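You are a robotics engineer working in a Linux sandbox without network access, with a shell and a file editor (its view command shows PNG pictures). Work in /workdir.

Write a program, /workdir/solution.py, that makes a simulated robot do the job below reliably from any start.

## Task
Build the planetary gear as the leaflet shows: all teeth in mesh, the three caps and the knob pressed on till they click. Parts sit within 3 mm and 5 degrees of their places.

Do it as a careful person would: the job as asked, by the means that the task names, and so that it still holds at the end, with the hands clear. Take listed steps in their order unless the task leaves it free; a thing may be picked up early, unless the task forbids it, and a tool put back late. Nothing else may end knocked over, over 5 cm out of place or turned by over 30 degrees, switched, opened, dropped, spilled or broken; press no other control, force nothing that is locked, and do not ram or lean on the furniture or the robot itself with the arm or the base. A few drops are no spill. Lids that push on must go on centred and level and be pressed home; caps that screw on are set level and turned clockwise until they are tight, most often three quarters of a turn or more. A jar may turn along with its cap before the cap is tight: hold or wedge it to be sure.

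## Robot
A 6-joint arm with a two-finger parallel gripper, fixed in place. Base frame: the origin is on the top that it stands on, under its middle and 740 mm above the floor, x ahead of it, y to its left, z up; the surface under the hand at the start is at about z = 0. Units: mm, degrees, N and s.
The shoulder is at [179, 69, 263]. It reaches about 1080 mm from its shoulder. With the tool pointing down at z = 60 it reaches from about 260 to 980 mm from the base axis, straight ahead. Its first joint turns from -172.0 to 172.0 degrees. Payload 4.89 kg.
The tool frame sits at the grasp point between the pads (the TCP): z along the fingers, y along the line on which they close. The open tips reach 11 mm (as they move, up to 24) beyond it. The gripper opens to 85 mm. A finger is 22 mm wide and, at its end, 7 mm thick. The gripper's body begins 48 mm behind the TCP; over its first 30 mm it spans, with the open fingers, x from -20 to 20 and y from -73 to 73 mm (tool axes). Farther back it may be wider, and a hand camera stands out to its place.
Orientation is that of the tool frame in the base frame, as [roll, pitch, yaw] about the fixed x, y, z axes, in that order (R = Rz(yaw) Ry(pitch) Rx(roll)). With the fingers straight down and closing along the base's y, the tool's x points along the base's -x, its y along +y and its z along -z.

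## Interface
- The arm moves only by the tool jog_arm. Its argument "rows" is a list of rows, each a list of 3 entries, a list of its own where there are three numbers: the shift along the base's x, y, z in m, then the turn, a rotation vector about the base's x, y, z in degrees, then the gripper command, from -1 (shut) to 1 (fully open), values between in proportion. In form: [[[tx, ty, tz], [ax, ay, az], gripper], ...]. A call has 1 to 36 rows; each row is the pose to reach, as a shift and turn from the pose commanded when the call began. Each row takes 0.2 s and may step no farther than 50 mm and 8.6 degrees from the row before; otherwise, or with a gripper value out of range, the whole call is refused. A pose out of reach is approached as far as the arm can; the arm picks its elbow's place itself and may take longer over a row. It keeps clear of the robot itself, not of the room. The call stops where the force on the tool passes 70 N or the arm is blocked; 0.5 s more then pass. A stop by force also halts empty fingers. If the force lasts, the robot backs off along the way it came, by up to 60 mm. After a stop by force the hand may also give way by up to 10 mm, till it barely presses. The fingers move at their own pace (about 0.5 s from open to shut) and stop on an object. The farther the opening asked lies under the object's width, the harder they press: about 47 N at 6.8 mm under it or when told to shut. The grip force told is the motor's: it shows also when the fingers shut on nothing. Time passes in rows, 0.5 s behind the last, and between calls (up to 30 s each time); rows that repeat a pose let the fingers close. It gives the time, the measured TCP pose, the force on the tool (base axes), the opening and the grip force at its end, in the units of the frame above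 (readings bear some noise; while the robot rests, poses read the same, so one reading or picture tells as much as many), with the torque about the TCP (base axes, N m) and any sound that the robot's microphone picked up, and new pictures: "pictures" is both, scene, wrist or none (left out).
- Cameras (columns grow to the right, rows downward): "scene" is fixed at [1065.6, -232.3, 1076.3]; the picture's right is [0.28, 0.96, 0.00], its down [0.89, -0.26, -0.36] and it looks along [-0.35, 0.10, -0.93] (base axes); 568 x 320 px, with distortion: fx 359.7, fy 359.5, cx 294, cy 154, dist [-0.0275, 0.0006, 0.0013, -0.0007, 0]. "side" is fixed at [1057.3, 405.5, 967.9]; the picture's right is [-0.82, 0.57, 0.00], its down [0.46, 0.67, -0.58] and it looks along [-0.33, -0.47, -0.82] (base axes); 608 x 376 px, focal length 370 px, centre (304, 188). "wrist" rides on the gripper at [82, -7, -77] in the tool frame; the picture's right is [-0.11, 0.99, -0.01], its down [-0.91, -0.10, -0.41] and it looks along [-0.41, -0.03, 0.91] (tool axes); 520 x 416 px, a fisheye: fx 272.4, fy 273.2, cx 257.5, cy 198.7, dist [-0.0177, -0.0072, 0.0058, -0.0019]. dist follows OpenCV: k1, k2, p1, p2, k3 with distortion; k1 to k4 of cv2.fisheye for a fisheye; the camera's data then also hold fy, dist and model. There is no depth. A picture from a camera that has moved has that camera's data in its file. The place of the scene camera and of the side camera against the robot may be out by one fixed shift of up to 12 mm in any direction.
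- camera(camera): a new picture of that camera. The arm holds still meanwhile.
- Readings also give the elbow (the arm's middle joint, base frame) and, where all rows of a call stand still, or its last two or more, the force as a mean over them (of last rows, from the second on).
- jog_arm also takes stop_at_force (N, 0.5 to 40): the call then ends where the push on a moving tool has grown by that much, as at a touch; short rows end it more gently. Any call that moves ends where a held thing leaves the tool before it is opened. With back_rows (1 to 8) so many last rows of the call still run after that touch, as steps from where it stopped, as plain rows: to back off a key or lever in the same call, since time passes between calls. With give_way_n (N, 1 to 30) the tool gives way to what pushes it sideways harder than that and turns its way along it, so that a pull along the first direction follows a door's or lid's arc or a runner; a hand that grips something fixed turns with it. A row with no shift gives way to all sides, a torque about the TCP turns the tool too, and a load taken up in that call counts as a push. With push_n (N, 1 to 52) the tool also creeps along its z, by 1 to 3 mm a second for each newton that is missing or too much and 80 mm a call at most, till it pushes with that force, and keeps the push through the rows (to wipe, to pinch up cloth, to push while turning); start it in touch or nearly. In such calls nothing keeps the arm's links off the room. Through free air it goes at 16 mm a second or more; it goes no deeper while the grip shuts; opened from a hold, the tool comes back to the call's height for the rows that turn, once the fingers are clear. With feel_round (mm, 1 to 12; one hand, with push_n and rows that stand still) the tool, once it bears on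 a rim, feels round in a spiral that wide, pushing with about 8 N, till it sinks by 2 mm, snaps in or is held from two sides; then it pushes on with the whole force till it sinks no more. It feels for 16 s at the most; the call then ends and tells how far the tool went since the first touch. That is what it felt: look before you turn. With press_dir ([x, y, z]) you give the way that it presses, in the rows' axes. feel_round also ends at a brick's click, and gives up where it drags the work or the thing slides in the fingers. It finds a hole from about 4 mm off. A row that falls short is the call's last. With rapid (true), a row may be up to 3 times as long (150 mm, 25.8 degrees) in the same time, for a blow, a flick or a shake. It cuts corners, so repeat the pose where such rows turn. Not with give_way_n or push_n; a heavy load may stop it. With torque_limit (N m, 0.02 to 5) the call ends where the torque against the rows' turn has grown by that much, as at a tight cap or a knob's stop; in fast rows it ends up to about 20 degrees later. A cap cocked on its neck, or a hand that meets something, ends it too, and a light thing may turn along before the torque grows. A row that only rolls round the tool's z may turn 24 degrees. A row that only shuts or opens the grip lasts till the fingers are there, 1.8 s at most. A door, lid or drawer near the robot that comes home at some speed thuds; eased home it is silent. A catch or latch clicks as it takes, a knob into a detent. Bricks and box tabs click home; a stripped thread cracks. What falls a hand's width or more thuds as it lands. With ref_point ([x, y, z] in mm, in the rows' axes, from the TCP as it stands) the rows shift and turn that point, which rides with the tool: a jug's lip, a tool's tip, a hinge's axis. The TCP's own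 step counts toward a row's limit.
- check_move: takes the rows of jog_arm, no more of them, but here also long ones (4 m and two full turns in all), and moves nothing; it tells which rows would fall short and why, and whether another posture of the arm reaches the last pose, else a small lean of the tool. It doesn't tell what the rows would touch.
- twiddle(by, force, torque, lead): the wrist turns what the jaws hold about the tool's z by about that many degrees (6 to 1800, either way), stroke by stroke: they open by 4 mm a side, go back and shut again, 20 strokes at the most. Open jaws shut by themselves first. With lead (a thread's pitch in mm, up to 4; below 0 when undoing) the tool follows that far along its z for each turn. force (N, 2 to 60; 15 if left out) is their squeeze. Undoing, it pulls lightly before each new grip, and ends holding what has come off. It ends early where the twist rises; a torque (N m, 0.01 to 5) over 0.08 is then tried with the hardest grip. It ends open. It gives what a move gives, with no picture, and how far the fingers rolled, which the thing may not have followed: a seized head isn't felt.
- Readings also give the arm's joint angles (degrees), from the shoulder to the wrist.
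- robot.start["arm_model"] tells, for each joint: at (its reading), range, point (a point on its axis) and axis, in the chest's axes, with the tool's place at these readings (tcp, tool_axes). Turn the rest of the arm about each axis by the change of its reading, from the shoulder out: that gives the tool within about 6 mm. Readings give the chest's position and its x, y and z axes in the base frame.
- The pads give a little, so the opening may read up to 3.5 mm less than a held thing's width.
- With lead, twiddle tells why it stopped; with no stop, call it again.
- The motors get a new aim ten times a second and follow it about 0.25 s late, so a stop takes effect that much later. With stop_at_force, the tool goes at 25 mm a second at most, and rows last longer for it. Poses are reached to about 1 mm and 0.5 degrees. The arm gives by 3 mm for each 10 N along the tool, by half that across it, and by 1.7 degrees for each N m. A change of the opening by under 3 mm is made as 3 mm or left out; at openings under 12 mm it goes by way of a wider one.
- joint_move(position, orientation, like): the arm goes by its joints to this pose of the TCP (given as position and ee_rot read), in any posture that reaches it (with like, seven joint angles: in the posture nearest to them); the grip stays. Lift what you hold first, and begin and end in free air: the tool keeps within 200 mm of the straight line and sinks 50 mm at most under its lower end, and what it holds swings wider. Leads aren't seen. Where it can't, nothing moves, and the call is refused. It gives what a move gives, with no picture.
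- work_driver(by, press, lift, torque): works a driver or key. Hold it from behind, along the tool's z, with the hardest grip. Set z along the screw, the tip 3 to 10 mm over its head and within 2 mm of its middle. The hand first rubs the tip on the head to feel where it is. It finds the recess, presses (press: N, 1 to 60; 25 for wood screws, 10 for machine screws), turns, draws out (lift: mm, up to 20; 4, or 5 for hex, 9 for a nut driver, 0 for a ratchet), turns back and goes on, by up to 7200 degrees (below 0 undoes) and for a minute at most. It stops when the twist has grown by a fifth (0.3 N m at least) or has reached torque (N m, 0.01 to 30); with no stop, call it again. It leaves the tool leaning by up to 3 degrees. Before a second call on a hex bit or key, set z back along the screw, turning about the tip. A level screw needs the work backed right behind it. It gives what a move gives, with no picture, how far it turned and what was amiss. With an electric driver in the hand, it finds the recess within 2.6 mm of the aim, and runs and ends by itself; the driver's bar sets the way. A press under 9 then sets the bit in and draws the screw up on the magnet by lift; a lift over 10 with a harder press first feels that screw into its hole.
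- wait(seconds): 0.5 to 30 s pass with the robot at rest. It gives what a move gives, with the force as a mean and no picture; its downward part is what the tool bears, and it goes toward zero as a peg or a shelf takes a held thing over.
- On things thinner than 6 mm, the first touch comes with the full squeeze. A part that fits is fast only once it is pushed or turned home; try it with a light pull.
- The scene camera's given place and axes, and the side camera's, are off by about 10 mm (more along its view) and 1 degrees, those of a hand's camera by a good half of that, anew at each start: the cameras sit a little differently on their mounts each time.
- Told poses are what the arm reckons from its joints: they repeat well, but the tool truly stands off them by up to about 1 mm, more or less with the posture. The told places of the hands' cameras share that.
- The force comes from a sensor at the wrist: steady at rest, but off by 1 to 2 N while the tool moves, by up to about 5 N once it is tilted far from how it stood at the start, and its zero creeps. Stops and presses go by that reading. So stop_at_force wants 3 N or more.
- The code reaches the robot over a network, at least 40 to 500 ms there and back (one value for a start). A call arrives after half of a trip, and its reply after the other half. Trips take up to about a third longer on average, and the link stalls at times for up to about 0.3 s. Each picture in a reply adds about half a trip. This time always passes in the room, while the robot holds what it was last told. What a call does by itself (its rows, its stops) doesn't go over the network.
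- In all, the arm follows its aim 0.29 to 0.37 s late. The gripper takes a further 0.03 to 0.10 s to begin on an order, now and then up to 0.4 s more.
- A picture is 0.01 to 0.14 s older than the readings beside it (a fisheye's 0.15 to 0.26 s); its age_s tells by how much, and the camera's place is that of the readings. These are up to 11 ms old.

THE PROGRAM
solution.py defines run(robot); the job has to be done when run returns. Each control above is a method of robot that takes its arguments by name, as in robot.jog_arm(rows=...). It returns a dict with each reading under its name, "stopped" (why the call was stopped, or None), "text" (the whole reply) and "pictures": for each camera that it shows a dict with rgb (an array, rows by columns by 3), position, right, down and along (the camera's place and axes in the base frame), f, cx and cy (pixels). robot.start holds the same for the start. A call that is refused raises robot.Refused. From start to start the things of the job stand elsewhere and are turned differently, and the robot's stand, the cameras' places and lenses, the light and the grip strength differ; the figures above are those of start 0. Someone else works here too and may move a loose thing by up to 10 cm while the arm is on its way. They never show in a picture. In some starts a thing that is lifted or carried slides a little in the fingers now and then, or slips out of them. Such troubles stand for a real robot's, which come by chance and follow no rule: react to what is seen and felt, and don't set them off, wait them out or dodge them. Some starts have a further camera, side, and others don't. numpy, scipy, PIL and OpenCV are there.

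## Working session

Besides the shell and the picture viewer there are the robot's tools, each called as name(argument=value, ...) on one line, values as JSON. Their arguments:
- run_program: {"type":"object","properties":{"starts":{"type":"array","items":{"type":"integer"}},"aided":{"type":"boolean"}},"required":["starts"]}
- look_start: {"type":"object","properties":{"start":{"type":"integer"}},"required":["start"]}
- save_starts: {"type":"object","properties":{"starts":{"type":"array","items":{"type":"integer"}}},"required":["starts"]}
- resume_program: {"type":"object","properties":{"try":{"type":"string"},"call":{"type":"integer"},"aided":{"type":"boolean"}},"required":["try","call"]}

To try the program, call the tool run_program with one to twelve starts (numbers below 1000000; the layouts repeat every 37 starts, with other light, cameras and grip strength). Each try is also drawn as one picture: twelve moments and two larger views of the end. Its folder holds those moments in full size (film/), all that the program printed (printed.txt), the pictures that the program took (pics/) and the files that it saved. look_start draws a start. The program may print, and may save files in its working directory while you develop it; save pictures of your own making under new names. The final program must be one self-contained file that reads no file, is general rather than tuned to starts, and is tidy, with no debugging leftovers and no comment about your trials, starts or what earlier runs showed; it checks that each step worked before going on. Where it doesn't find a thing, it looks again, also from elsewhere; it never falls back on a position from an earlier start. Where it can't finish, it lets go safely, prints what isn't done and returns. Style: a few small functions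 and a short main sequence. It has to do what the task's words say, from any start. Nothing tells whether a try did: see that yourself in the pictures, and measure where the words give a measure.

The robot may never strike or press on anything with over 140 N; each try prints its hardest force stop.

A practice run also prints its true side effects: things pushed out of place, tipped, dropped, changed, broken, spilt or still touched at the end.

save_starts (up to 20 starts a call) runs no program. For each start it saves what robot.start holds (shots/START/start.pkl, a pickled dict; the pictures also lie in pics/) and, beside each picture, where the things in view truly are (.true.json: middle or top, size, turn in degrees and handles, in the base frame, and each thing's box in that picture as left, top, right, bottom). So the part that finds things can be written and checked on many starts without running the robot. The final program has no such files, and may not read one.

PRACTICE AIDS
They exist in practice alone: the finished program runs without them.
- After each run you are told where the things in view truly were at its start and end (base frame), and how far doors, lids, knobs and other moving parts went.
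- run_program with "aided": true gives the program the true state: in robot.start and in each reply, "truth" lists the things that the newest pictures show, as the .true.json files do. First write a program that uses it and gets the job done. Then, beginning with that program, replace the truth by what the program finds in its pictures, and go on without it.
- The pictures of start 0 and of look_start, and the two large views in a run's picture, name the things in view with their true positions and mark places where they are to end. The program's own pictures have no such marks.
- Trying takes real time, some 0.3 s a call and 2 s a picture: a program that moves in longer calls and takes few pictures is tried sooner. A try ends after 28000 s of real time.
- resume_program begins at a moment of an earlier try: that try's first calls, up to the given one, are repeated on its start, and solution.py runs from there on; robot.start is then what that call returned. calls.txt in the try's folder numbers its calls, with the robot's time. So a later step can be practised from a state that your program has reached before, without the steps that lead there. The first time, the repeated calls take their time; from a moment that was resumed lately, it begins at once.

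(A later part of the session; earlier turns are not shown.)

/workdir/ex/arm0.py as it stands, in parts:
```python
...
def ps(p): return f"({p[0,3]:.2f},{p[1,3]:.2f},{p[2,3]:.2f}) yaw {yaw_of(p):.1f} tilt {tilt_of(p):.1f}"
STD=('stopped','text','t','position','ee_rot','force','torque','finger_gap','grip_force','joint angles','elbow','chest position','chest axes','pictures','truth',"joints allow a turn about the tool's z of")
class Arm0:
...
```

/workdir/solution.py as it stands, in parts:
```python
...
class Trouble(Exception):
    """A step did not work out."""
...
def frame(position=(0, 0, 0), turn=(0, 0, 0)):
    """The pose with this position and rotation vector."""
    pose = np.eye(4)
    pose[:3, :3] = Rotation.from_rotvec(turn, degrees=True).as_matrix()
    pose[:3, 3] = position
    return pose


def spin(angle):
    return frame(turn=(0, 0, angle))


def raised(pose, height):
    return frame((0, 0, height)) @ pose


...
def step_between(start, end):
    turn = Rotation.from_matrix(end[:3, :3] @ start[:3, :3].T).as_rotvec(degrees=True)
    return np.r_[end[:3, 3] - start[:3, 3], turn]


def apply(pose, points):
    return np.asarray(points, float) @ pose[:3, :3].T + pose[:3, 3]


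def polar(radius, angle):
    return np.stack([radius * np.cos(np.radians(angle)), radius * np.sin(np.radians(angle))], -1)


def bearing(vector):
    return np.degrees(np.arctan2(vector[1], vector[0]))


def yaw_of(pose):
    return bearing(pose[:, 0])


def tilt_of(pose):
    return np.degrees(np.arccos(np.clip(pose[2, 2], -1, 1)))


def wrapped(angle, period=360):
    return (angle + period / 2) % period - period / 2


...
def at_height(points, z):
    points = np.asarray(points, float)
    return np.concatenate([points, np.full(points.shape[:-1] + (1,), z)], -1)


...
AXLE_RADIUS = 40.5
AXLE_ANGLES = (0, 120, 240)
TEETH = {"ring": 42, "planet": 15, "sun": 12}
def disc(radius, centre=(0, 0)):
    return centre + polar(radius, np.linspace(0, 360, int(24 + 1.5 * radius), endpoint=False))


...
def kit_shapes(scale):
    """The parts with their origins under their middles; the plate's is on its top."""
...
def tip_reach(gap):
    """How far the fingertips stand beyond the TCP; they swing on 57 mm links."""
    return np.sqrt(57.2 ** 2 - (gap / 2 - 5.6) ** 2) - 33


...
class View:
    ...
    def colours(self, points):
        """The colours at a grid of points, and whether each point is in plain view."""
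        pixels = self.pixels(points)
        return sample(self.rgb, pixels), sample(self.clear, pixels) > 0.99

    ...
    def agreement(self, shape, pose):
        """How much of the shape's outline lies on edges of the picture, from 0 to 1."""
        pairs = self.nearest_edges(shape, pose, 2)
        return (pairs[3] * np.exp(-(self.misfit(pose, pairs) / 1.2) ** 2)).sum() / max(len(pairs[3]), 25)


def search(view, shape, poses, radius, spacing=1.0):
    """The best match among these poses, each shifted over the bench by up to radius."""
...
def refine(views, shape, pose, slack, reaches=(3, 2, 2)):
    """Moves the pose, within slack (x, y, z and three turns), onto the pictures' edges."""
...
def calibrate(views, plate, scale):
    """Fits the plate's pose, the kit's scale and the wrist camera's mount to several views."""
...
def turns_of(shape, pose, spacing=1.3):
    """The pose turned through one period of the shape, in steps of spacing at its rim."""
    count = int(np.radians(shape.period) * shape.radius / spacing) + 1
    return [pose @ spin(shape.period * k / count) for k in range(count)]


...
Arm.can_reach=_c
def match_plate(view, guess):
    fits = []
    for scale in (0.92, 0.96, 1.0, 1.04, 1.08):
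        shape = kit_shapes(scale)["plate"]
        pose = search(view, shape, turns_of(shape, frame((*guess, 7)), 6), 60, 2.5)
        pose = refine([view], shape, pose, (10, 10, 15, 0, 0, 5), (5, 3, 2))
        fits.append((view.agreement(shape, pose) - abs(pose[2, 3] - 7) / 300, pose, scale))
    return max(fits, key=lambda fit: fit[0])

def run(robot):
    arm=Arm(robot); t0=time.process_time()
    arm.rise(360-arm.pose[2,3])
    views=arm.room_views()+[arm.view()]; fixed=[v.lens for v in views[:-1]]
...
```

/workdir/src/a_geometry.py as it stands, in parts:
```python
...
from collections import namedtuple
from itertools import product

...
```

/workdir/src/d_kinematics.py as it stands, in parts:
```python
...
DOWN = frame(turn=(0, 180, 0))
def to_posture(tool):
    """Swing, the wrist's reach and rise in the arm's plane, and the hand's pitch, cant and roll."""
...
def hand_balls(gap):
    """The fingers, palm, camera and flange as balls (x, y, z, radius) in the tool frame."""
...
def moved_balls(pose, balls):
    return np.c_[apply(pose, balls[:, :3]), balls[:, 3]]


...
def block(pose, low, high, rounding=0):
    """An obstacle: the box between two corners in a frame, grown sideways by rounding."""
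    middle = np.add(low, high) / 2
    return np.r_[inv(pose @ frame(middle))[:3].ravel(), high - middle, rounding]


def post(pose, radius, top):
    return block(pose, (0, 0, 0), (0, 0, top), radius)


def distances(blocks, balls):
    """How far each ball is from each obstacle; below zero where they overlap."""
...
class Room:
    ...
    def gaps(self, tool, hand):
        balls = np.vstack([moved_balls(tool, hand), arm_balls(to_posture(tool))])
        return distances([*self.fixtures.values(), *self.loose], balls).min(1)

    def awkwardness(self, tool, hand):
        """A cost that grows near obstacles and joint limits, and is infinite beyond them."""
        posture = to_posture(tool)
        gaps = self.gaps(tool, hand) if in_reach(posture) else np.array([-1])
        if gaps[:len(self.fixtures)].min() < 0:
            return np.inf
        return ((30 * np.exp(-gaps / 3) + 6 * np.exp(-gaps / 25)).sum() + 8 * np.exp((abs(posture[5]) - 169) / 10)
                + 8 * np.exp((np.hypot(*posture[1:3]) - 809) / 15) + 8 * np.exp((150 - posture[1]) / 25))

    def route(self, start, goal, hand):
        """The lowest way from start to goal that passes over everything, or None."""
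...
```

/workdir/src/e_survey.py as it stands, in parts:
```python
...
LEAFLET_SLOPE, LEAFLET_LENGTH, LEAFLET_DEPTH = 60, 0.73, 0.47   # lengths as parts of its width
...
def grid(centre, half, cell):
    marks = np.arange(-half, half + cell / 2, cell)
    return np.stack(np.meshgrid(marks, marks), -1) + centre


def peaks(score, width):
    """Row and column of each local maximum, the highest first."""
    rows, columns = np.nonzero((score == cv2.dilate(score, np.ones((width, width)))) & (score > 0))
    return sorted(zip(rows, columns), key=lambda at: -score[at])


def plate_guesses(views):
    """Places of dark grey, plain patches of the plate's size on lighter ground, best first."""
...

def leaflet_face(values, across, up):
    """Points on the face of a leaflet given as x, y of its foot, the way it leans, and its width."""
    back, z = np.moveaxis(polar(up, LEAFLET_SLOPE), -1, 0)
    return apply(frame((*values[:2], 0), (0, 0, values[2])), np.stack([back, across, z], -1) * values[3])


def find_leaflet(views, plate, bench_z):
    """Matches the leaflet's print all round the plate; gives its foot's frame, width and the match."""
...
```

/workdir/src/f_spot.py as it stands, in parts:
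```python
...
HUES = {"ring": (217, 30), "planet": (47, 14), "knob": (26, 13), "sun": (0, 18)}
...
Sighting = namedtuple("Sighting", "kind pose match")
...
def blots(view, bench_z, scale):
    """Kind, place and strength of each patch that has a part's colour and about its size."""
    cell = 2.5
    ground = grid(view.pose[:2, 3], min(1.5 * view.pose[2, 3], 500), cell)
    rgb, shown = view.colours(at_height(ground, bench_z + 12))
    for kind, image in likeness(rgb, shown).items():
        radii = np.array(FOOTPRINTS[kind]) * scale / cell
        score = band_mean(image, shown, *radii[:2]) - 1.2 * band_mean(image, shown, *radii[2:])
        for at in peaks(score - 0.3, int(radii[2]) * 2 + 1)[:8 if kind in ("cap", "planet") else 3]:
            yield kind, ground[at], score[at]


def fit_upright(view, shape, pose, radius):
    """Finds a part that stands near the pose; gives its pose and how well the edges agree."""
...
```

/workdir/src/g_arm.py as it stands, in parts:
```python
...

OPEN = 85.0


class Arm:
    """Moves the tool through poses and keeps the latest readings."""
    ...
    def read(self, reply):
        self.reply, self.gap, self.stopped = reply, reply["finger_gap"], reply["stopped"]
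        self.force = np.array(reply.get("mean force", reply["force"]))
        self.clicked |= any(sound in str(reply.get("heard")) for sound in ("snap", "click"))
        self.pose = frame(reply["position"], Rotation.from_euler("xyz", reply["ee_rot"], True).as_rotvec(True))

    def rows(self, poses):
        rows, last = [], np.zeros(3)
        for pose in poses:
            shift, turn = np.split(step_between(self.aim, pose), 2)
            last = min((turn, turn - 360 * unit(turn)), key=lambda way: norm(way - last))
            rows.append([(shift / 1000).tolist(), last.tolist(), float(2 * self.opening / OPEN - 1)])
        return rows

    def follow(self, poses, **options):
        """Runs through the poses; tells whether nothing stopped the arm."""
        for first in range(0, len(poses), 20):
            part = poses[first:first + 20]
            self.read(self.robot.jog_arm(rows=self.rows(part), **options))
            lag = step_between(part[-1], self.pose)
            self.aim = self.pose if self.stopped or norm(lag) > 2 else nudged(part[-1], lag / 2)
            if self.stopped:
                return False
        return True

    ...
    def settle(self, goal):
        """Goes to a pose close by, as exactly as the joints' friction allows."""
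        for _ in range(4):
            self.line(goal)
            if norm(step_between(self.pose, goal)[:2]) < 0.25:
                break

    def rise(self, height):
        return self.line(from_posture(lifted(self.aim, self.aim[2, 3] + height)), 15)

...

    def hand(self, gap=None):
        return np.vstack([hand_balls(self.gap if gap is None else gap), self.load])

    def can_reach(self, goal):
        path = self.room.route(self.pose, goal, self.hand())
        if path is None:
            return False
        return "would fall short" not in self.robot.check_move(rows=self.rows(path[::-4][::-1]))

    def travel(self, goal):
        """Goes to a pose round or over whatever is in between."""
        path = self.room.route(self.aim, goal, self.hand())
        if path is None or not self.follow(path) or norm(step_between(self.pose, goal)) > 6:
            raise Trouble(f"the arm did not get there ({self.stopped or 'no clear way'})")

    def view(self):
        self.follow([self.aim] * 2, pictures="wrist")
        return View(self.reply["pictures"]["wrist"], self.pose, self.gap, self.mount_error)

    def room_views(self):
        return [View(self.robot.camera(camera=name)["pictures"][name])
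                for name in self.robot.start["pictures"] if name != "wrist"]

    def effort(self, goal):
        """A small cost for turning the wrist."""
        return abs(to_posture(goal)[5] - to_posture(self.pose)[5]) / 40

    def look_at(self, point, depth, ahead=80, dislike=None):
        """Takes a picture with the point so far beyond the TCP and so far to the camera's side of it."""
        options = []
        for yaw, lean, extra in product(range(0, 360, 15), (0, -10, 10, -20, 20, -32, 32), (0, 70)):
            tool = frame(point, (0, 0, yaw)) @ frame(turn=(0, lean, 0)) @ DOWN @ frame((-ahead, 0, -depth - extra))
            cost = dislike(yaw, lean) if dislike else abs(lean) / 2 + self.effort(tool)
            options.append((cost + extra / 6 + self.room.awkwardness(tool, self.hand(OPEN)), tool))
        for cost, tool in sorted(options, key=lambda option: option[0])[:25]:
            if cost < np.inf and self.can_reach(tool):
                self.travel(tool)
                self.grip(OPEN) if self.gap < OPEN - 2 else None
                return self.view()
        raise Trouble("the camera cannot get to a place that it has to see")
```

View /workdir/v/m.png

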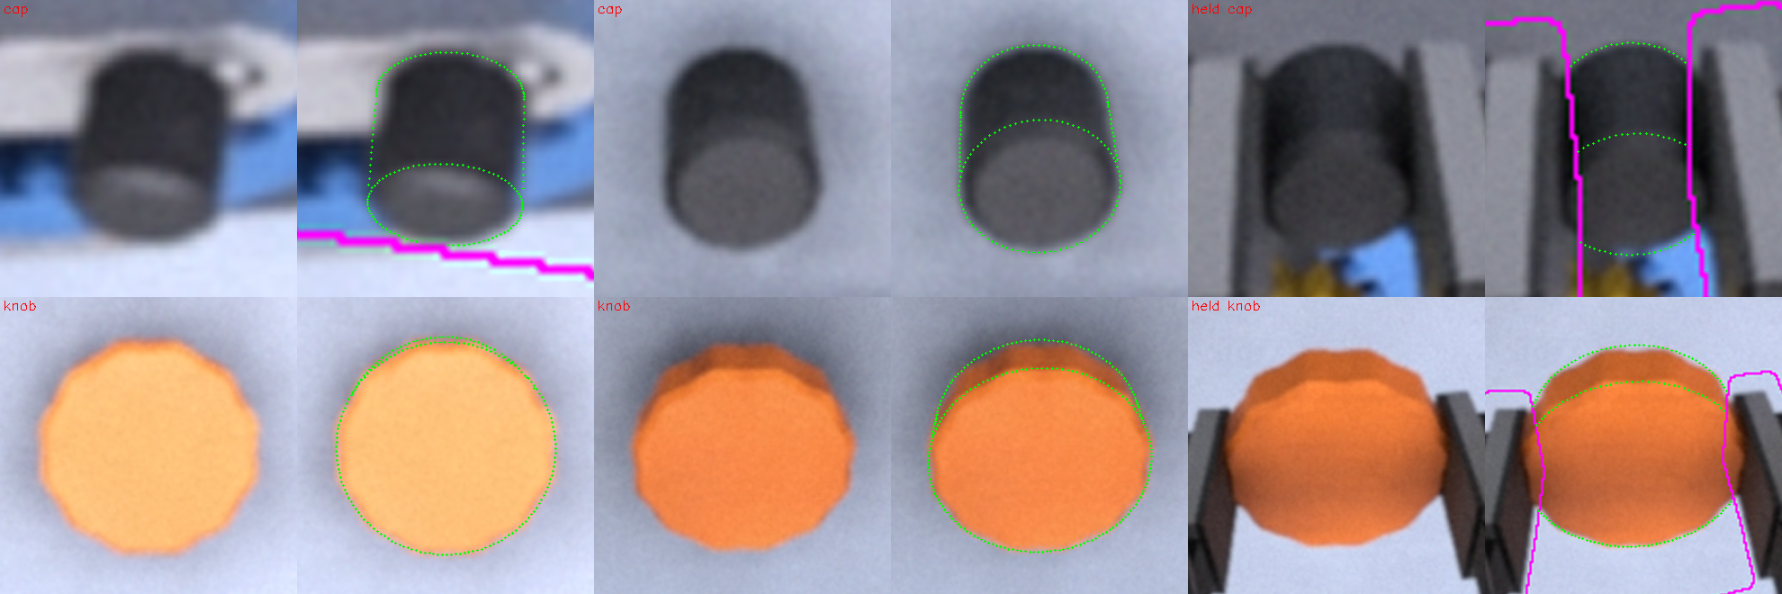

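```bash
cd /workdir && python3 - <<'E'
s=open('src/f_spot.py').read()
s=s.replace("        for at in peaks(score - 0.3,","        score = cv2.GaussianBlur(score, (0, 0), 1)\n        for at in peaks(score - 0.3,").replace("[:8 if kind in (\"cap\", \"planet\") else 3]","")
open('src/f_spot.py','w').write(s)
s=open('src/e_survey.py').read()
s=s.replace('''def leaflet_face(''','''def match_plate(view, guess):
    """How well a plate near the guess agrees with the picture, its pose and the kit's scale."""
    fits = []
    for scale in (0.92, 0.96, 1.0, 1.04, 1.08):
        shape = kit_shapes(scale)["plate"]
        pose = search(view, shape, turns_of(shape, frame((*guess, 7)), 6), 60, 2.5)
        pose = refine([view], shape, pose, (10, 10, 15, 0, 0, 5), (5, 3, 2))
        fits.append((view.agreement(shape, pose) - abs(pose[2, 3] - 7) / 300, pose, scale))
    return max(fits, key=lambda fit: fit[0])


def leaflet_face(''')
open('src/e_survey.py','w').write(s)
E
cat > src/h_bench.py <<'E'
# ---------------------------------------------------------------- what is where on the bench

# The edge agreement from which a part counts as recognised in a close view.
SURE = {"ring": 0.2, "planet": 0.21, "sun": 0.2, "carrier": 0.3, "cap": 0.33, "knob": 0.25}


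class Bench:
    """The plate, the kit's shapes, the parts that lie about and those that are fitted."""

    def __init__(self, arm):
        self.arm, self.loose, self.fitted = arm, [], {}
        arm.rise(360 - arm.pose[2, 3])
        views = self.find_plate()
        self.fence_leaflet(views)
        self.measure_plate(views[-1])
        self.note(views[-1])
        for side in (-330, 330):
            self.scan(0, side)

    def find_plate(self):
        arm = self.arm
        for way in (0, -60, 60, -30):
            views = arm.room_views() + [arm.view()]
            for guess in plate_guesses(views):
                with suppress(Trouble):
                    view = arm.look_at((*guess, 0), 360, -10)
                    match, self.plate, self.scale = match_plate(view, guess)
                    log("plate guess", guess, match, ps(self.plate)) #D
                    if match > 0.4:
                        return views + [view]
            arm.look_at((*polar(600, way), 0), 420, -10)
        raise Trouble("the base plate is not in sight")

    def fence_leaflet(self, views):
        self.leaflet, width, _ = find_leaflet(views, self.plate, -5)
        log("leaflet", ps(self.leaflet), width, _) #D
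        half, depth = width / 2 + 20, LEAFLET_DEPTH * width
        self.arm.room.fixtures.update(
            bench=post(frame((0, 0, -300)), 3000, 385),
            face=block(self.leaflet @ frame(turn=(0, -LEAFLET_SLOPE, 0)), (0, -half, -60),
                       (LEAFLET_LENGTH * width + 15, half, 16)),
            back=block(self.leaflet, (0.3 * width, -half, 0), (depth + 20, half, 0.55 * width)),
            rail=block(self.leaflet, (depth - 10, -2000, -50), (2000, 2000, 90)))

    def measure_plate(self, first):
        """Views the plate from several sides, which also shows how the camera sits on the hand."""
        arm, views, facing = self.arm, [first], yaw_of(self.arm.pose) + 180
        for turn, slant in ((0, 0), (0, 20), (90, -20), (180, 20), (180, -10)):
            views.append(arm.look_at(self.plate[:3, 3], 150, 20, lambda yaw, lean:
                                     abs(wrapped(yaw - facing - turn)) / 5 + abs(lean - slant) / 2))
        for _ in range(2):
            self.plate, self.scale, arm.mount_error = calibrate(views, self.plate, self.scale)
        self.shapes = kit_shapes(self.scale)
        matches = [np.mean([view.agreement(self.shapes["axles"], self.plate @ spin(90 * k)) for view in views])
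                   for k in range(4)]
        self.plate = self.plate @ spin(90 * np.argmax(matches))
        log("plate", ps(self.plate), self.scale, step_between(frame(), arm.mount_error), np.array(matches), np.array([v.agreement(self.shapes["plate"], self.plate) for v in views])) #D
        if max(matches) < 0.2:
            raise Trouble("the base plate could not be measured")
        self.level = self.plate[2, 3] - 11.5 * self.scale
        half = 95 * self.scale
        arm.room.fixtures.update(bench=post(frame((0, 0, self.level - 300)), 3000, 299.5),
                                 plate=block(self.plate, (-half, -half, -20), (half, half, 0)),
                                 rim=post(self.plate, 82 * self.scale, 3.5))
        for angle in AXLE_ANGLES:
            arm.room.fixtures["axle", angle] = post(self.place(angle, 0), 5, 47.5 * self.scale)

    def place(self, axle, height):
        """The pose at a height on one of the axles, or on the middle pin."""
        spot = (0, 0) if axle is None else polar(AXLE_RADIUS, axle)
        return self.plate @ frame(at_height(spot, height) * self.scale)

    def scan(self, back, side, depth=290):
        """Looks over the bench so far behind and beside the plate."""
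        with suppress(Trouble):
            self.note(self.arm.look_at(self.plate[:3, 3] + self.leaflet[:3, :2] @ (back, side), depth, -10))

    def in_sight(self, view, spot):
        """Whether the view shows this spot of the bench and what is round it."""
        point, eye = at_height(spot, self.level + 12), view.pose[:3, 3]
        screens = [self.arm.room.fixtures[name] for name in ("stand", "column", "face", "back", "rail")]
        return (norm(spot - self.plate[:2, 3]) < 680 and norm(spot - eye[:2]) < 1.15 * eye[2]
                and view.colours(point + at_height(disc(22), 0)[None])[1].all()
                and distances(screens, at_height(np.linspace(point, eye, 40), 0)).min() > 0)

    def note(self, view):
        """Brings the list of loose parts up to date with what the view shows."""
        fresh = []
        for kind, spot, strength in blots(view, self.level, self.scale):
            if self.in_sight(view, spot) and np.abs(apply(inv(self.plate), (*spot, 0))[:2]).max() > 97 * self.scale:
                pose, match = fit_upright(view, self.shapes[kind], frame((*spot, self.level)), 14)
                if match > 0.7 * SURE[kind] + 0.1 * (kind not in HUES):
                    fresh.append(Sighting(kind, pose, match / SURE[kind] * strength))
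        unseen = [part for part in self.loose if not self.in_sight(view, part.pose[:2, 3])]
        self.loose = []
        for part in sorted(fresh, key=lambda part: (part.kind == "cap", -part.match)) + unseen:
            if all(norm(part.pose[:2, 3] - other.pose[:2, 3]) > max(14, 0.5 * self.shapes[other.kind].radius + 8)
                   for other in self.loose):
                self.loose.append(part)
        self.fence_loose()
        log("  loose", view.n, " ".join(f"{p.kind}({p.pose[0,3]:.0f},{p.pose[1,3]:.0f}){p.match:.1f}" for p in self.loose)) #D

    def posts(self, kind, pose):
        if kind == "carrier":
            return [block(pose @ spin(angle), (0, 0, 0), np.array((AXLE_RADIUS, 0, 10)) * self.scale, 9 * self.scale)
                    for angle in AXLE_ANGLES]
        return [post(pose, norm(outline, axis=1).max(), top) for outline, _, top in self.shapes[kind].prisms]

    def fence_loose(self, without=None):
        self.loose = [part for part in self.loose if part is not without]
        self.arm.room.loose = [each for part in self.loose for each in self.posts(part.kind, part.pose)]

    def record(self, step, pose):
        self.fitted[step] = pose
        self.arm.room.fixtures.update({(step, k): each for k, each in enumerate(self.posts(step.kind, pose))})

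    def nearest(self, kind, spot):
        return min((part for part in self.loose if part.kind == kind), default=None,
                   key=lambda part: norm(part.pose[:2, 3] - spot) + 500 * (part.match < 0.8))

    def find(self, kind):
        """A loose part of this kind and a close view of it; searches the bench if need be."""
        places = [(0, 0), (0, -330), (0, 330), *product((-130, 90), (-450, -170, 170, 450))]
        for _ in range(len(places) + 6):
            part = self.nearest(kind, self.arm.pose[:2, 3])
            if part:
                self.fence_loose(without=part)
                with suppress(Trouble):
                    view = self.arm.look_at(part.pose[:3, 3], *((125, 40) if kind == "ring" else (105, 70)))
                    self.note(view)
                    seen = self.nearest(kind, part.pose[:2, 3])
                    if seen and norm(seen.pose[:2, 3] - part.pose[:2, 3]) < 25:
                        return seen, view
            elif places:
                self.scan(*places.pop(0))
        raise Trouble(f"no {kind} is in sight")


E
cat > src/i_work.py <<'E'
# ---------------------------------------------------------------- taking and fitting a part

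# A step's part sits at a height on an axle or in the middle, and goes on from so far above.
Step = namedtuple("Step", "kind axle height entry")
STEPS = [Step("ring", None, 0, 48), *(Step("planet", axle, 0, 48) for axle in AXLE_ANGLES),
         Step("sun", None, 0, 27), Step("carrier", None, 27, 41),
         *(Step("cap", axle, 37, 11) for axle in AXLE_ANGLES), Step("knob", None, 58, 11)]

# How wide a part is where it is taken, how far out and how low the fingertips go, and the hand's ways round.
Grip = namedtuple("Grip", "width out low ways")
GRIPS = {"ring": Grip(18, 68.8, 5.5, (90, -90)), "planet": Grip(20, 0, 15.5, (0,)), "sun": Grip(14, 0, 29, (0, 15)),
         "carrier": Grip(18, 33, 1.5, (0, 180)), "cap": Grip(16, 0, 2.5, (0,)), "knob": Grip(45.5, 0, 9, (0,))}
LEANS = (0, -8, 8, -16, 16, -24, 24, -32, 32, -40, 40)
SPARE = 16   # how much wider than a part the fingers open


def grasp_on(kind, scale, way, lean):
    """The tool's pose in the part's frame, leaning about the line on which the fingers close."""
    grip = GRIPS[kind]
    site = frame((grip.out * scale, 0, grip.low * scale + 3), (0, 0, way)) @ frame(turn=(0, lean, 0)) @ DOWN
    tool = site @ frame((np.clip(lean / 4, -5, 5), 0, 3 - tip_reach(grip.width * scale)))
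    corners = apply(tool, [(x, 0, tip_reach(grip.width * scale)) for x in (-11, 11)])
    return raised(tool, grip.low * scale - corners[:, 2].min())


def alike(shape, pose):
    """The poses in which the part is just the same as in this one."""
    return [pose @ spin(angle) for angle in np.arange(0, 359, shape.period or 15)]


def plan_grasp(bench, kind, pose, seat):
    """The easiest grasp that suits both places; gives it and the part's pose that it refers to."""
    arm, shape, options = bench.arm, bench.shapes[kind], []
    width = GRIPS[kind].width * bench.scale
    for way, lean in product(GRIPS[kind].ways, LEANS):
        grasp = grasp_on(kind, bench.scale, way, lean)
        cost = abs(lean) / 2 + 8 * (way == 180) + min(
            arm.room.awkwardness(end @ grasp, hand_balls(width + 8)) for end in alike(shape, seat))
        options += [(cost + arm.room.awkwardness(start @ grasp, hand_balls(width + SPARE)) + arm.effort(start @ grasp),
                     start, grasp) for start in alike(shape, pose) if cost < np.inf]
    for cost, start, grasp in sorted(options, key=lambda option: option[0])[:40]:
        if cost < np.inf and arm.can_reach(raised(start @ grasp, shape.height), start @ grasp):
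            log("  grasp cost", round(cost, 1), to_posture(start @ grasp)) #D
            return start, grasp
    raise Trouble(f"the hand cannot get at the {kind}")


def take(bench, step):
    """Picks up the step's part; gives its pose in the tool frame."""
    arm, kind, shape = bench.arm, step.kind, bench.shapes[step.kind]
    width = GRIPS[kind].width * bench.scale
    part, above = bench.find(kind)
    bench.fence_loose(without=part)
    pose, grasp = plan_grasp(bench, kind, part.pose, bench.place(step.axle, step.height))
    arm.room.loose += bench.posts(kind, pose)
    arm.opening = width + SPARE + 8
    arm.travel(raised(pose @ grasp, shape.height - GRIPS[kind].low + 12))
    close = arm.view()
    log("  oblique-top", (inv(arm.pose)[:3, :3] @ step_between(pose, refine([close], shape, pose, (5, 5, 0, 0, 0, 5)))[:3])) #D
    pose = refine([above, close], shape, pose, (5, 5, 0.3, 0, 0, 5))
    log("  part", kind, above.n, close.n, ps(pose), round(above.agreement(shape, pose), 2), round(close.agreement(shape, pose), 2), truth(arm, kind, pose)); REC.append(("table", kind, above.n, close.n, pose)) #D
    if close.agreement(shape, pose) < 0.6 * above.agreement(shape, pose):
        bench.loose.append(part)
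        raise Trouble(f"the {kind} has moved")
    bench.fence_loose()
    arm.opening = width + SPARE
    if not arm.line(pose @ grasp, 5, stop_at_force=8):
        raise Trouble(f"the fingers met something beside the {kind}")
    arm.grip(width - 9)
    log("  gripped", arm.gap, round(width, 1), arm.reply["grip_force"]) #D
    if not -3.5 < arm.gap - width < 2.5:
        raise Trouble(f"the fingers did not get hold of the {kind}")
    held = inv(arm.pose) @ pose
    held[1, 3] = inv(grasp)[1, 3]
    arm.load = moved_balls(held, at_height(shape.rims[::len(shape.rims) // 60, :3], 2))
    arm.rise(25)
    return check_hold(bench, kind, held, arm.view())


def check_hold(bench, kind, held, view):
    """Sees how the part sits in the fingers now."""
    arm, shape = bench.arm, bench.shapes[kind]
    if arm.gap < GRIPS[kind].width * bench.scale - 4:
        log("  LOST", view.n, truth(arm, kind, arm.pose @ held)) #D
        raise Trouble(f"the {kind} slipped out of the fingers")
    pose = arm.pose @ held
    if not GRIPS[kind].out:
        pose = search(view, shape, turns_of(shape, pose @ spin(-shape.period / 2), 0.8), 2, 0.5)
    pose = refine([view], shape, pose, (2, 2, 0.02, 0.02, 0.02, 3))
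    log("  hold", view.n, step_between(held, inv(arm.pose) @ pose), round(view.agreement(shape, pose), 2), arm.gap, arm.reply["grip_force"], truth(arm, kind, pose)); REC.append(("held", kind, view.n, held, inv(arm.pose) @ pose)) #D
    return inv(arm.pose) @ pose if shape.period else held


def meshing_seat(bench, step, view):
    """The step's seat, turned so that its teeth fall between those of the gears already there."""
    seat = bench.place(step.axle, step.height)
    mate = {"planet": "ring", "sun": "planet"}.get(step.kind)
    phases = []
    for other, pose in bench.fitted.items():
        if other.kind == mate:
            pose, match = fit_upright(view, bench.shapes[mate], pose, 1)
            line = yaw_of(seat) + (other.axle if step.axle is None else step.axle)
            rolled = yaw_of(pose) - line if mate == "ring" else line + 180 - yaw_of(pose)
            phases.append(polar(match ** 2, (line - yaw_of(seat)) * TEETH[step.kind] + 180 + rolled * TEETH[mate]))
            log("  mate", ps(pose), round(match, 2), round(bearing(phases[-1]))) #D
    return seat @ spin(bearing(sum(phases)) / TEETH[step.kind]) if phases else seat


def carry(bench, step, held):
    """Brings the part over its seat, turned to fit; gives the seat and how the part is held."""
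    arm, shape = bench.arm, bench.shapes[step.kind]
    hover = step.entry * bench.scale + 8
    seats = alike(shape, bench.place(step.axle, step.height))
    costs = [arm.room.awkwardness(seat @ inv(held), hand_balls(arm.gap + 8), 1.5) + arm.effort(seat @ inv(held))
             for seat in seats]
    rough = next((seats[k] for k in np.argsort(costs)
                  if costs[k] < np.inf and arm.can_reach(raised(seats[k] @ inv(held), hover))), None)
    if rough is None:
        raise Trouble(f"the {step.kind} cannot be brought to its seat as it is held")
    arm.travel(raised(rough @ inv(held), hover))
    view = arm.view()
    held = check_hold(bench, step.kind, held, view)
    seat = min(alike(shape, meshing_seat(bench, step, view)),
               key=lambda pose: norm(step_between(arm.pose @ held, pose)[3:]))
    log("  plate seen", step_between(bench.plate, refine([view], bench.shapes["plate"], bench.plate, (2, 2, 2, 0, 0, 0)))[:3], to_posture(arm.pose)) #D
    arm.settle(raised(seat @ inv(held), hover - 5))
    return seat, held


def lower(bench, step, seat, held):
    """Lets the part down on its seat, feeling for the way in where it catches."""
    arm, shape = bench.arm, bench.shapes[step.kind]

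    def left():
        return (arm.pose @ held)[2, 3] - seat[2, 3]

    arm.line(raised(seat @ inv(held), -3), 2.6, stop_at_force=5)
    for attempt in range(4):
        log("  down", attempt, step_between(seat, arm.pose @ held), arm.force, arm.gap, arm.clicked, (arm.stopped or "")[:60]) #D
        if left() < 2.5:
            return
        if step.kind in ("planet", "sun") and left() < 16 and attempt % 2 == 0:
            start = raised(arm.pose @ held, -2)
            turns = shape.period / 2 * np.sin(np.linspace(0, 2 * np.pi, 17)[1:])
            for turn in turns:
                arm.follow([start @ spin(turn) @ inv(held)])
                if (arm.pose @ held)[2, 3] < start[2, 3] + 0.8:
                    break
        else:
            arm.follow([arm.aim] * 2, push_n=12, feel_round=4, press_dir=[0, 0, -1])
            log("  felt", {k: v for k, v in arm.reply.items() if k not in STD}, arm.stopped, arm.force, step_between(seat, arm.pose @ held)) #D
            arm.relax()
        arm.line(raised(arm.aim, -left() - 3), 2.6, stop_at_force=5)
    raise Trouble(f"the {step.kind} does not go down on its seat")


def let_go(arm, height):
    arm.relax()
    arm.grip(arm.gap + 8)
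    arm.load = arm.load[:0]
    arm.rise(height)


def press_home(bench, step):
    """Presses on the part with the shut fingertips, harder and harder, until it clicks."""
    arm, shape = bench.arm, bench.shapes[step.kind]
    top = raised(bench.place(step.axle, step.height), shape.height + 1 + tip_reach(0))
    tool = min((pose @ DOWN for pose in alike(shape, top)),
               key=lambda pose: arm.room.awkwardness(pose, hand_balls(0)) + arm.effort(pose))
    arm.opening = 0
    arm.travel(raised(tool, 22))
    arm.line(raised(tool, -3), 2.6, stop_at_force=5)
    for _ in range(8):
        log("  press", step_between(tool, arm.pose)[:3], arm.force, arm.clicked) #D
        if arm.clicked or arm.force[2] > 54:
            break
        arm.push(3)
    arm.relax()
    arm.rise(25)
    if not arm.clicked:
        raise Trouble(f"the {step.kind} did not click")


def is_seated(bench, step):
    """Looks whether the step's part is in its place, and records it if so."""
    seat, shape = bench.place(step.axle, step.height), bench.shapes[step.kind]
    view = bench.arm.look_at(seat[:3, 3], 100, 30)
    pose, _ = fit_upright(view, shape, seat, 1)
    match = view.agreement(shape, pose)
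    log("  seated", view.n, step_between(seat, pose)[:3], round(match, 2), truth(bench.arm, step.kind, seat)); REC.append(("seated", step.kind, view.n, seat, pose)) #D
    if match < 0.8 * SURE[step.kind] or norm(step_between(seat, pose)[:3]) > 2.5:
        return False
    bench.record(step, pose)
    return True


def put_aside(bench):
    """Sets down what the hand still holds, on a free spot of the bench."""
    arm = bench.arm
    arm.relax()
    arm.rise(50)
    if len(arm.load) and arm.holding():
        drop = moved_balls(arm.pose, arm.load)[:, 2].min() - bench.level
        tools = [frame((*spot, -drop)) @ arm.pose for spot in grid(0, 300, 30).reshape(-1, 2)]
        tools = [tool for tool in tools if bench.on_bench(tool[:3, 3])]
        tool = min(tools, key=lambda tool: arm.room.awkwardness(raised(tool, 4), arm.hand(OPEN))
                   + norm(tool[:2, 3] - arm.pose[:2, 3]) / 60)
        arm.travel(raised(tool, 25))
        arm.line(raised(tool, -10), 3, stop_at_force=5)
    let_go(arm, 70)


def fit(bench, step):
    """Does one step of the leaflet, beginning it anew when something goes wrong."""
    arm = bench.arm
    for _ in range(6):
        log("STEP", step, arm.reply["t"]) #D
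        try:
            seat, held = carry(bench, step, take(bench, step))
            arm.clicked = False
            lower(bench, step, seat, held)
            let_go(arm, 25 if step.kind in ("cap", "knob") else 50)
            if step.kind in ("cap", "knob") and not arm.clicked:
                press_home(bench, step)
        except Trouble as trouble:
            print(f"Trying again: {trouble}.")
            log("TROUBLE", trouble, arm.reply["t"], arm.reply.get("heard")) #D
            put_aside(bench)
        if is_seated(bench, step):
            return
    raise Trouble(f"the {step.kind} could not be fitted")


def run(robot):
    arm, todo = Arm(robot), list(STEPS)
    try:
        bench = Bench(arm)
        KEEP["bench"] = bench #D
        while todo:
            fit(bench, todo[0])
            todo.pop(0)
        print("The planetary gear is built.")
    except (Trouble, robot.Refused) as trouble:
        print(f"Stopped: {trouble}. Not fitted: {', '.join(step.kind for step in todo)}.")
    arm.rise(60)
E
python3 - <<'E'
s=open('/workdir/src/g_arm.py').read()
s=s.replace('''    def can_reach(self, goal):
        path = self.room.route(self.pose, goal, self.hand())
        if path is None:
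            return False
        return "would fall short" not in self.robot.check_move(rows=self.rows(path[::-4][::-1]))
''','''    def can_reach(self, goal, *beyond):
        path = self.room.route(self.pose, goal, self.hand())
        if path is None:
            log("  no route", to_posture(goal)) #D
            return False
        reply = self.robot.check_move(rows=self.rows([*path[::-4][::-1], *beyond]))
        if "would fall short" in reply: log("  short", to_posture(goal), reply["would fall short"][:120]) #D
        return "would fall short" not in reply
''')
s=s.replace('''    def hand(self''','''    def holding(self):
        return self.gap > self.opening + 3 and self.reply["grip_force"] > 5

    def push(self, depth):
        """Lowers the aim by so much more; the arm's give turns that into force."""
        self.follow([raised(self.aim, -depth)])

    def relax(self):
        """Takes back the aim until the tool hardly presses."""
        if self.force[2] > 6:
            self.push(-self.force[2] / STIFFNESS)
        self.aim = self.pose

    def hand(self''').replace("OPEN = 85.0\n","OPEN = 85.0\nSTIFFNESS = 2.7   # N for each mm by which the arm is held up\n")
s=s.replace("            cost = dislike(yaw, lean) if dislike else abs(lean) / 2 + self.effort(tool)","            cost = (dislike(yaw, lean) if dislike else abs(lean) / 2) + self.effort(tool)")
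s=s.replace("                self.grip(OPEN) if self.gap < OPEN - 2 else None\n","                self.opening = OPEN\n").replace("self.follow([self.aim] * 2, pictures","self.follow([self.aim] * 3, pictures")
s=s.replace("for first in range(0, len(poses), 20):\n            part = poses[first:first + 20]","size = 36 if options else 20\n        for first in range(0, len(poses), size):\n            part = poses[first:first + size]")
open('/workdir/src/g_arm.py','w').write(s)
s=open('/workdir/src/d_kinematics.py').read()
s=s.replace("def awkwardness(self, tool, hand):","def awkwardness(self, tool, hand, allowance=0):").replace("gaps = self.gaps(tool, hand) if in_reach","gaps = self.gaps(tool, hand) + allowance if in_reach")
open('/workdir/src/d_kinematics.py','w').write(s)
s=open('/workdir/src/h_bench.py').read()
s=s.replace('''    def scan(self''','''    def on_bench(self, point):
        """Whether a point is beside the plate and before the leaflet, well within the bench."""
        back, side = (point - self.plate[:3, 3]) @ self.leaflet[:3, :2]
        return -100 < back < 100 and abs(side) < 330

    def scan(self''')
open('/workdir/src/h_bench.py','w').write(s)
E
cat > ex/log.py <<'E'


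import pickle,time,traceback
np.set_printoptions(suppress=True,precision=2,linewidth=190)
STD=('stopped','text','t','position','ee_rot','force','torque','finger_gap','grip_force','joint angles','elbow','chest position','chest axes','pictures','truth',"joints allow a turn about the tool's z of")
KN={'ring gear':'ring','planet gear':'planet','sun gear':'sun','planet carrier':'carrier','axle cap':'cap','drive knob':'knob'}
def ps(p): return f"({p[0,3]:.2f},{p[1,3]:.2f},{p[2,3]:.2f}) yaw {yaw_of(p):.1f} tilt {tilt_of(p):.1f}"
SHOTS=[]; REC=[]; KEEP={}; LOG=[]; CALLS=[]
def log(*a): LOG.append(' '.join(str(x) for x in a))
def truth(arm,kind,p):
    T=[t for t in arm.reply.get('truth',[]) if KN.get(t['name'])==kind]
    if not T: return ''
    t=min(T,key=lambda t:norm(np.array(t['centre'])-p[:3,3])); c=np.array(t['centre'],float)
    if kind=='carrier': c[:2]+=polar(10.1*t['size'][0]/88.1,t['yaw']-90)
    return f"TRUE-EST {c-apply(p,(0,0,t['size'][2]/2))} yaw {t['yaw']} tilt {t['tilt']}"
_view=Arm.view
def _v(s):
    v=_view(s); v.n=len(SHOTS); SHOTS.append(s.reply); return v
Arm.view=_v
_read=Arm.read
def _r(s,L):
    _read(s,L); CALLS.append(f"{KEEP.get('n',0)} t {L['t']} {L['position']} {L['ee_rot']} F {L['force']} gap {L['finger_gap']} {L['grip_force']} {L.get('heard','')} {(L['stopped'] or '')[:70]} {'PIC%d'%len(SHOTS) if L.get('pictures') else ''}")
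    if L.get('heard') or (L['stopped'] and 'changed' not in L['stopped']): log('   !',CALLS[-1])
Arm.read=_r
class Counted:
    def __init__(s,r): s.r=r; s.start=r.start; s.Refused=r.Refused
    def __getattr__(s,k):
        def f(**kw):
            KEEP['n']=KEEP.get('n',0)+1; return getattr(s.r,k)(**kw)
        return f
_run=run
def run(robot):
    t=time.process_time()
    try: _run(Counted(robot))
    except Exception: log(traceback.format_exc()); print(traceback.format_exc()[-500:])
    finally:
        log('cpu',time.process_time()-t)
        open('log.txt','w').write('\n'.join(LOG)+'\n'); open('moves.txt','w').write('\n'.join(CALLS)+'\n'); b=KEEP.get('bench')
        for L in SHOTS: L['pictures']['wrist']['rgb']=None
        pickle.dump(dict(shots=SHOTS,rec=REC,**(dict(plate=b.plate,scale=b.scale,err=b.arm.mount_error,level=b.level,leaflet=b.leaflet,fixtures={k:v for k,v in b.arm.room.fixtures.items() if isinstance(k,str)}) if b else {})),open('rec.pkl','wb'))
E
cat > build.sh <<'E'
#!/bin/bash
# build.sh dev|final
cd /workdir
if [ "$1" = final ]; then cat src/[a-y]_*.py | grep -v ' #D$' > solution.py; else cat src/[a-y]_*.py ex/log.py $2 > solution.py; fi
mkdir -p bak; tar czf bak/src_$(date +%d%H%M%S).tgz src
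python3 -c "import solution"; wc -l solution.py
E
chmod +x build.sh; ./build.sh dev; df -h /workdir | tail -1
```

```text
1160 solution.py
/dev/vda        252G  1.8G   80G   3% /
```

run_program(starts=[0], aided=true)

```text
start 0: the program ran to its end; ended at 5 s after 4 calls; force stops 0; side effects: none; picture: runs/011_start0/film.png
truly, at the start (base frame, mm): ring gear middle [602.0, -367.0, 7.0], turned 136.0 degrees; planet gear middle [665.0, 136.0, 12.0], turned -172.0 degrees; planet gear middle [748.0, 91.0, 12.0], turned -109.0 degrees; planet gear middle [748.0, 312.0, 12.0], turned 110.0 degrees; sun gear middle [839.0, 28.0, 32.0], turned 37.0 degrees; planet carrier middle [606.0, 334.0, 5.0], turned 49.0 degrees; axle cap middle [818.0, -100.0, 7.0], turned -146.0 degrees; axle cap middle [571.0, -173.0, 7.0], turned -103.0 degrees; axle cap middle [645.0, -206.0, 7.0], turned 154.0 degrees; drive knob middle [524.0, 62.0, 11.0], turned -47.0 degrees
truly, at the end (base frame, mm): ring gear middle [602.0, -367.0, 7.0], turned 136.0 degrees; planet gear middle [665.0, 136.0, 12.0], turned -172.0 degrees; planet gear middle [748.0, 91.0, 12.0], turned -109.0 degrees; planet gear middle [748.0, 312.0, 12.0], turned 110.0 degrees; sun gear middle [839.0, 28.0, 32.0], turned 37.0 degrees; planet carrier middle [606.0, 334.0, 5.0], turned 49.0 degrees; axle cap middle [818.0, -100.0, 7.0], turned -146.0 degrees; axle cap middle [571.0, -173.0, 7.0], turned -103.0 degrees; axle cap middle [645.0, -206.0, 7.0], turned 154.0 degrees; drive knob middle [524.0, 62.0, 11.0], turned -47.0 degrees
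Traceback (most recent call last):
  File "solution.py", line 1154, in run
    try: _run(Counted(robot))
         ~~~~^^^^^^^^^^^^^^^^
  File "solution.py", line 1112, in run
    bench = Bench(arm)
  File "solution.py", line 745, in __init__
    views = self.find_plate()
  File "solution.py", line 757, in find_plate
    with suppress(Trouble):
         ^^^^^^^^
NameError: name 'suppress' is not defined
```

```bash
cd /workdir && sed -i 's/^from itertools import product/from contextlib import suppress\nfrom itertools import product/' src/a_geometry.py; python3 -m pyflakes --version; cat > lint.py <<'E'
import ast,sys,builtins,symtable
src=open('solution.py').read(); top=symtable.symtable(src,'s','exec'); G={s.get_name() for s in top.get_symbols() if s.is_assigned() or s.is_imported()}
def walk(t):
    for s in t.get_symbols():
        if s.is_global() and s.is_referenced() and s.get_name() not in G and not hasattr(builtins,s.get_name()): print('undefined',s.get_name(),'in',t.get_name())
    for c in t.get_children(): walk(c)
walk(top)
import re
tree=ast.parse(src); names=[n.name for n in ast.walk(tree) if isinstance(n,(ast.FunctionDef,ast.ClassDef))]+list(G)
print('unused:',sorted({n for n in names if len(re.findall(r'\b'+n+r'\b',src))<2 and n!='run'}))
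E
echo 'python3 lint.py' >> build.sh; ./build.sh dev
```

```text
1161 solution.py
unused: ['__getattr__']
python3.13: No module named pyflakes
```

run_program(starts=[0], aided=true)

```text
start 0: the program ran to its end; ended at 591 s after 306 calls; force stops 0; side effects: none; picture: runs/012_start0/film.png
truly, at the start (base frame, mm): ring gear middle [602.0, -367.0, 7.0], turned 136.0 degrees; planet gear middle [665.0, 136.0, 12.0], turned -172.0 degrees; planet gear middle [748.0, 91.0, 12.0], turned -109.0 degrees; planet gear middle [748.0, 312.0, 12.0], turned 110.0 degrees; sun gear middle [839.0, 28.0, 32.0], turned 37.0 degrees; planet carrier middle [606.0, 334.0, 5.0], turned 49.0 degrees; axle cap middle [818.0, -100.0, 7.0], turned -146.0 degrees; axle cap middle [571.0, -173.0, 7.0], turned -103.0 degrees; axle cap middle [645.0, -206.0, 7.0], turned 154.0 degrees; drive knob middle [524.0, 62.0, 11.0], turned -47.0 degrees
truly, at the end (base frame, mm): ring gear middle [649.0, -65.0, 18.0], turned 148.0 degrees; planet gear middle [610.0, -61.0, 24.0], turned -150.0 degrees; planet gear middle [665.0, -100.0, 24.0], turned -9.0 degrees; planet gear middle [672.0, -33.0, 24.0], turned 41.0 degrees; sun gear middle [649.0, -65.0, 44.0], turned 11.0 degrees; planet carrier middle [639.0, -64.0, 41.0], turned 85.0 degrees; axle cap middle [671.0, -33.0, 54.0], turned -137.0 degrees; axle cap middle [665.0, -100.0, 54.0], turned -58.0 degrees; axle cap middle [610.0, -61.0, 54.0], turned 61.0 degrees; drive knob middle [649.0, -65.0, 78.0], turned -67.0 degrees; gear leaflet middle [365.0, 20.0, 143.0], turned 84.0 degrees
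Trying again: the arm did not get there (stopped in row 6: the held thing left the tool; the commanded pose is now the measured one).
The planetary gear is built.
```

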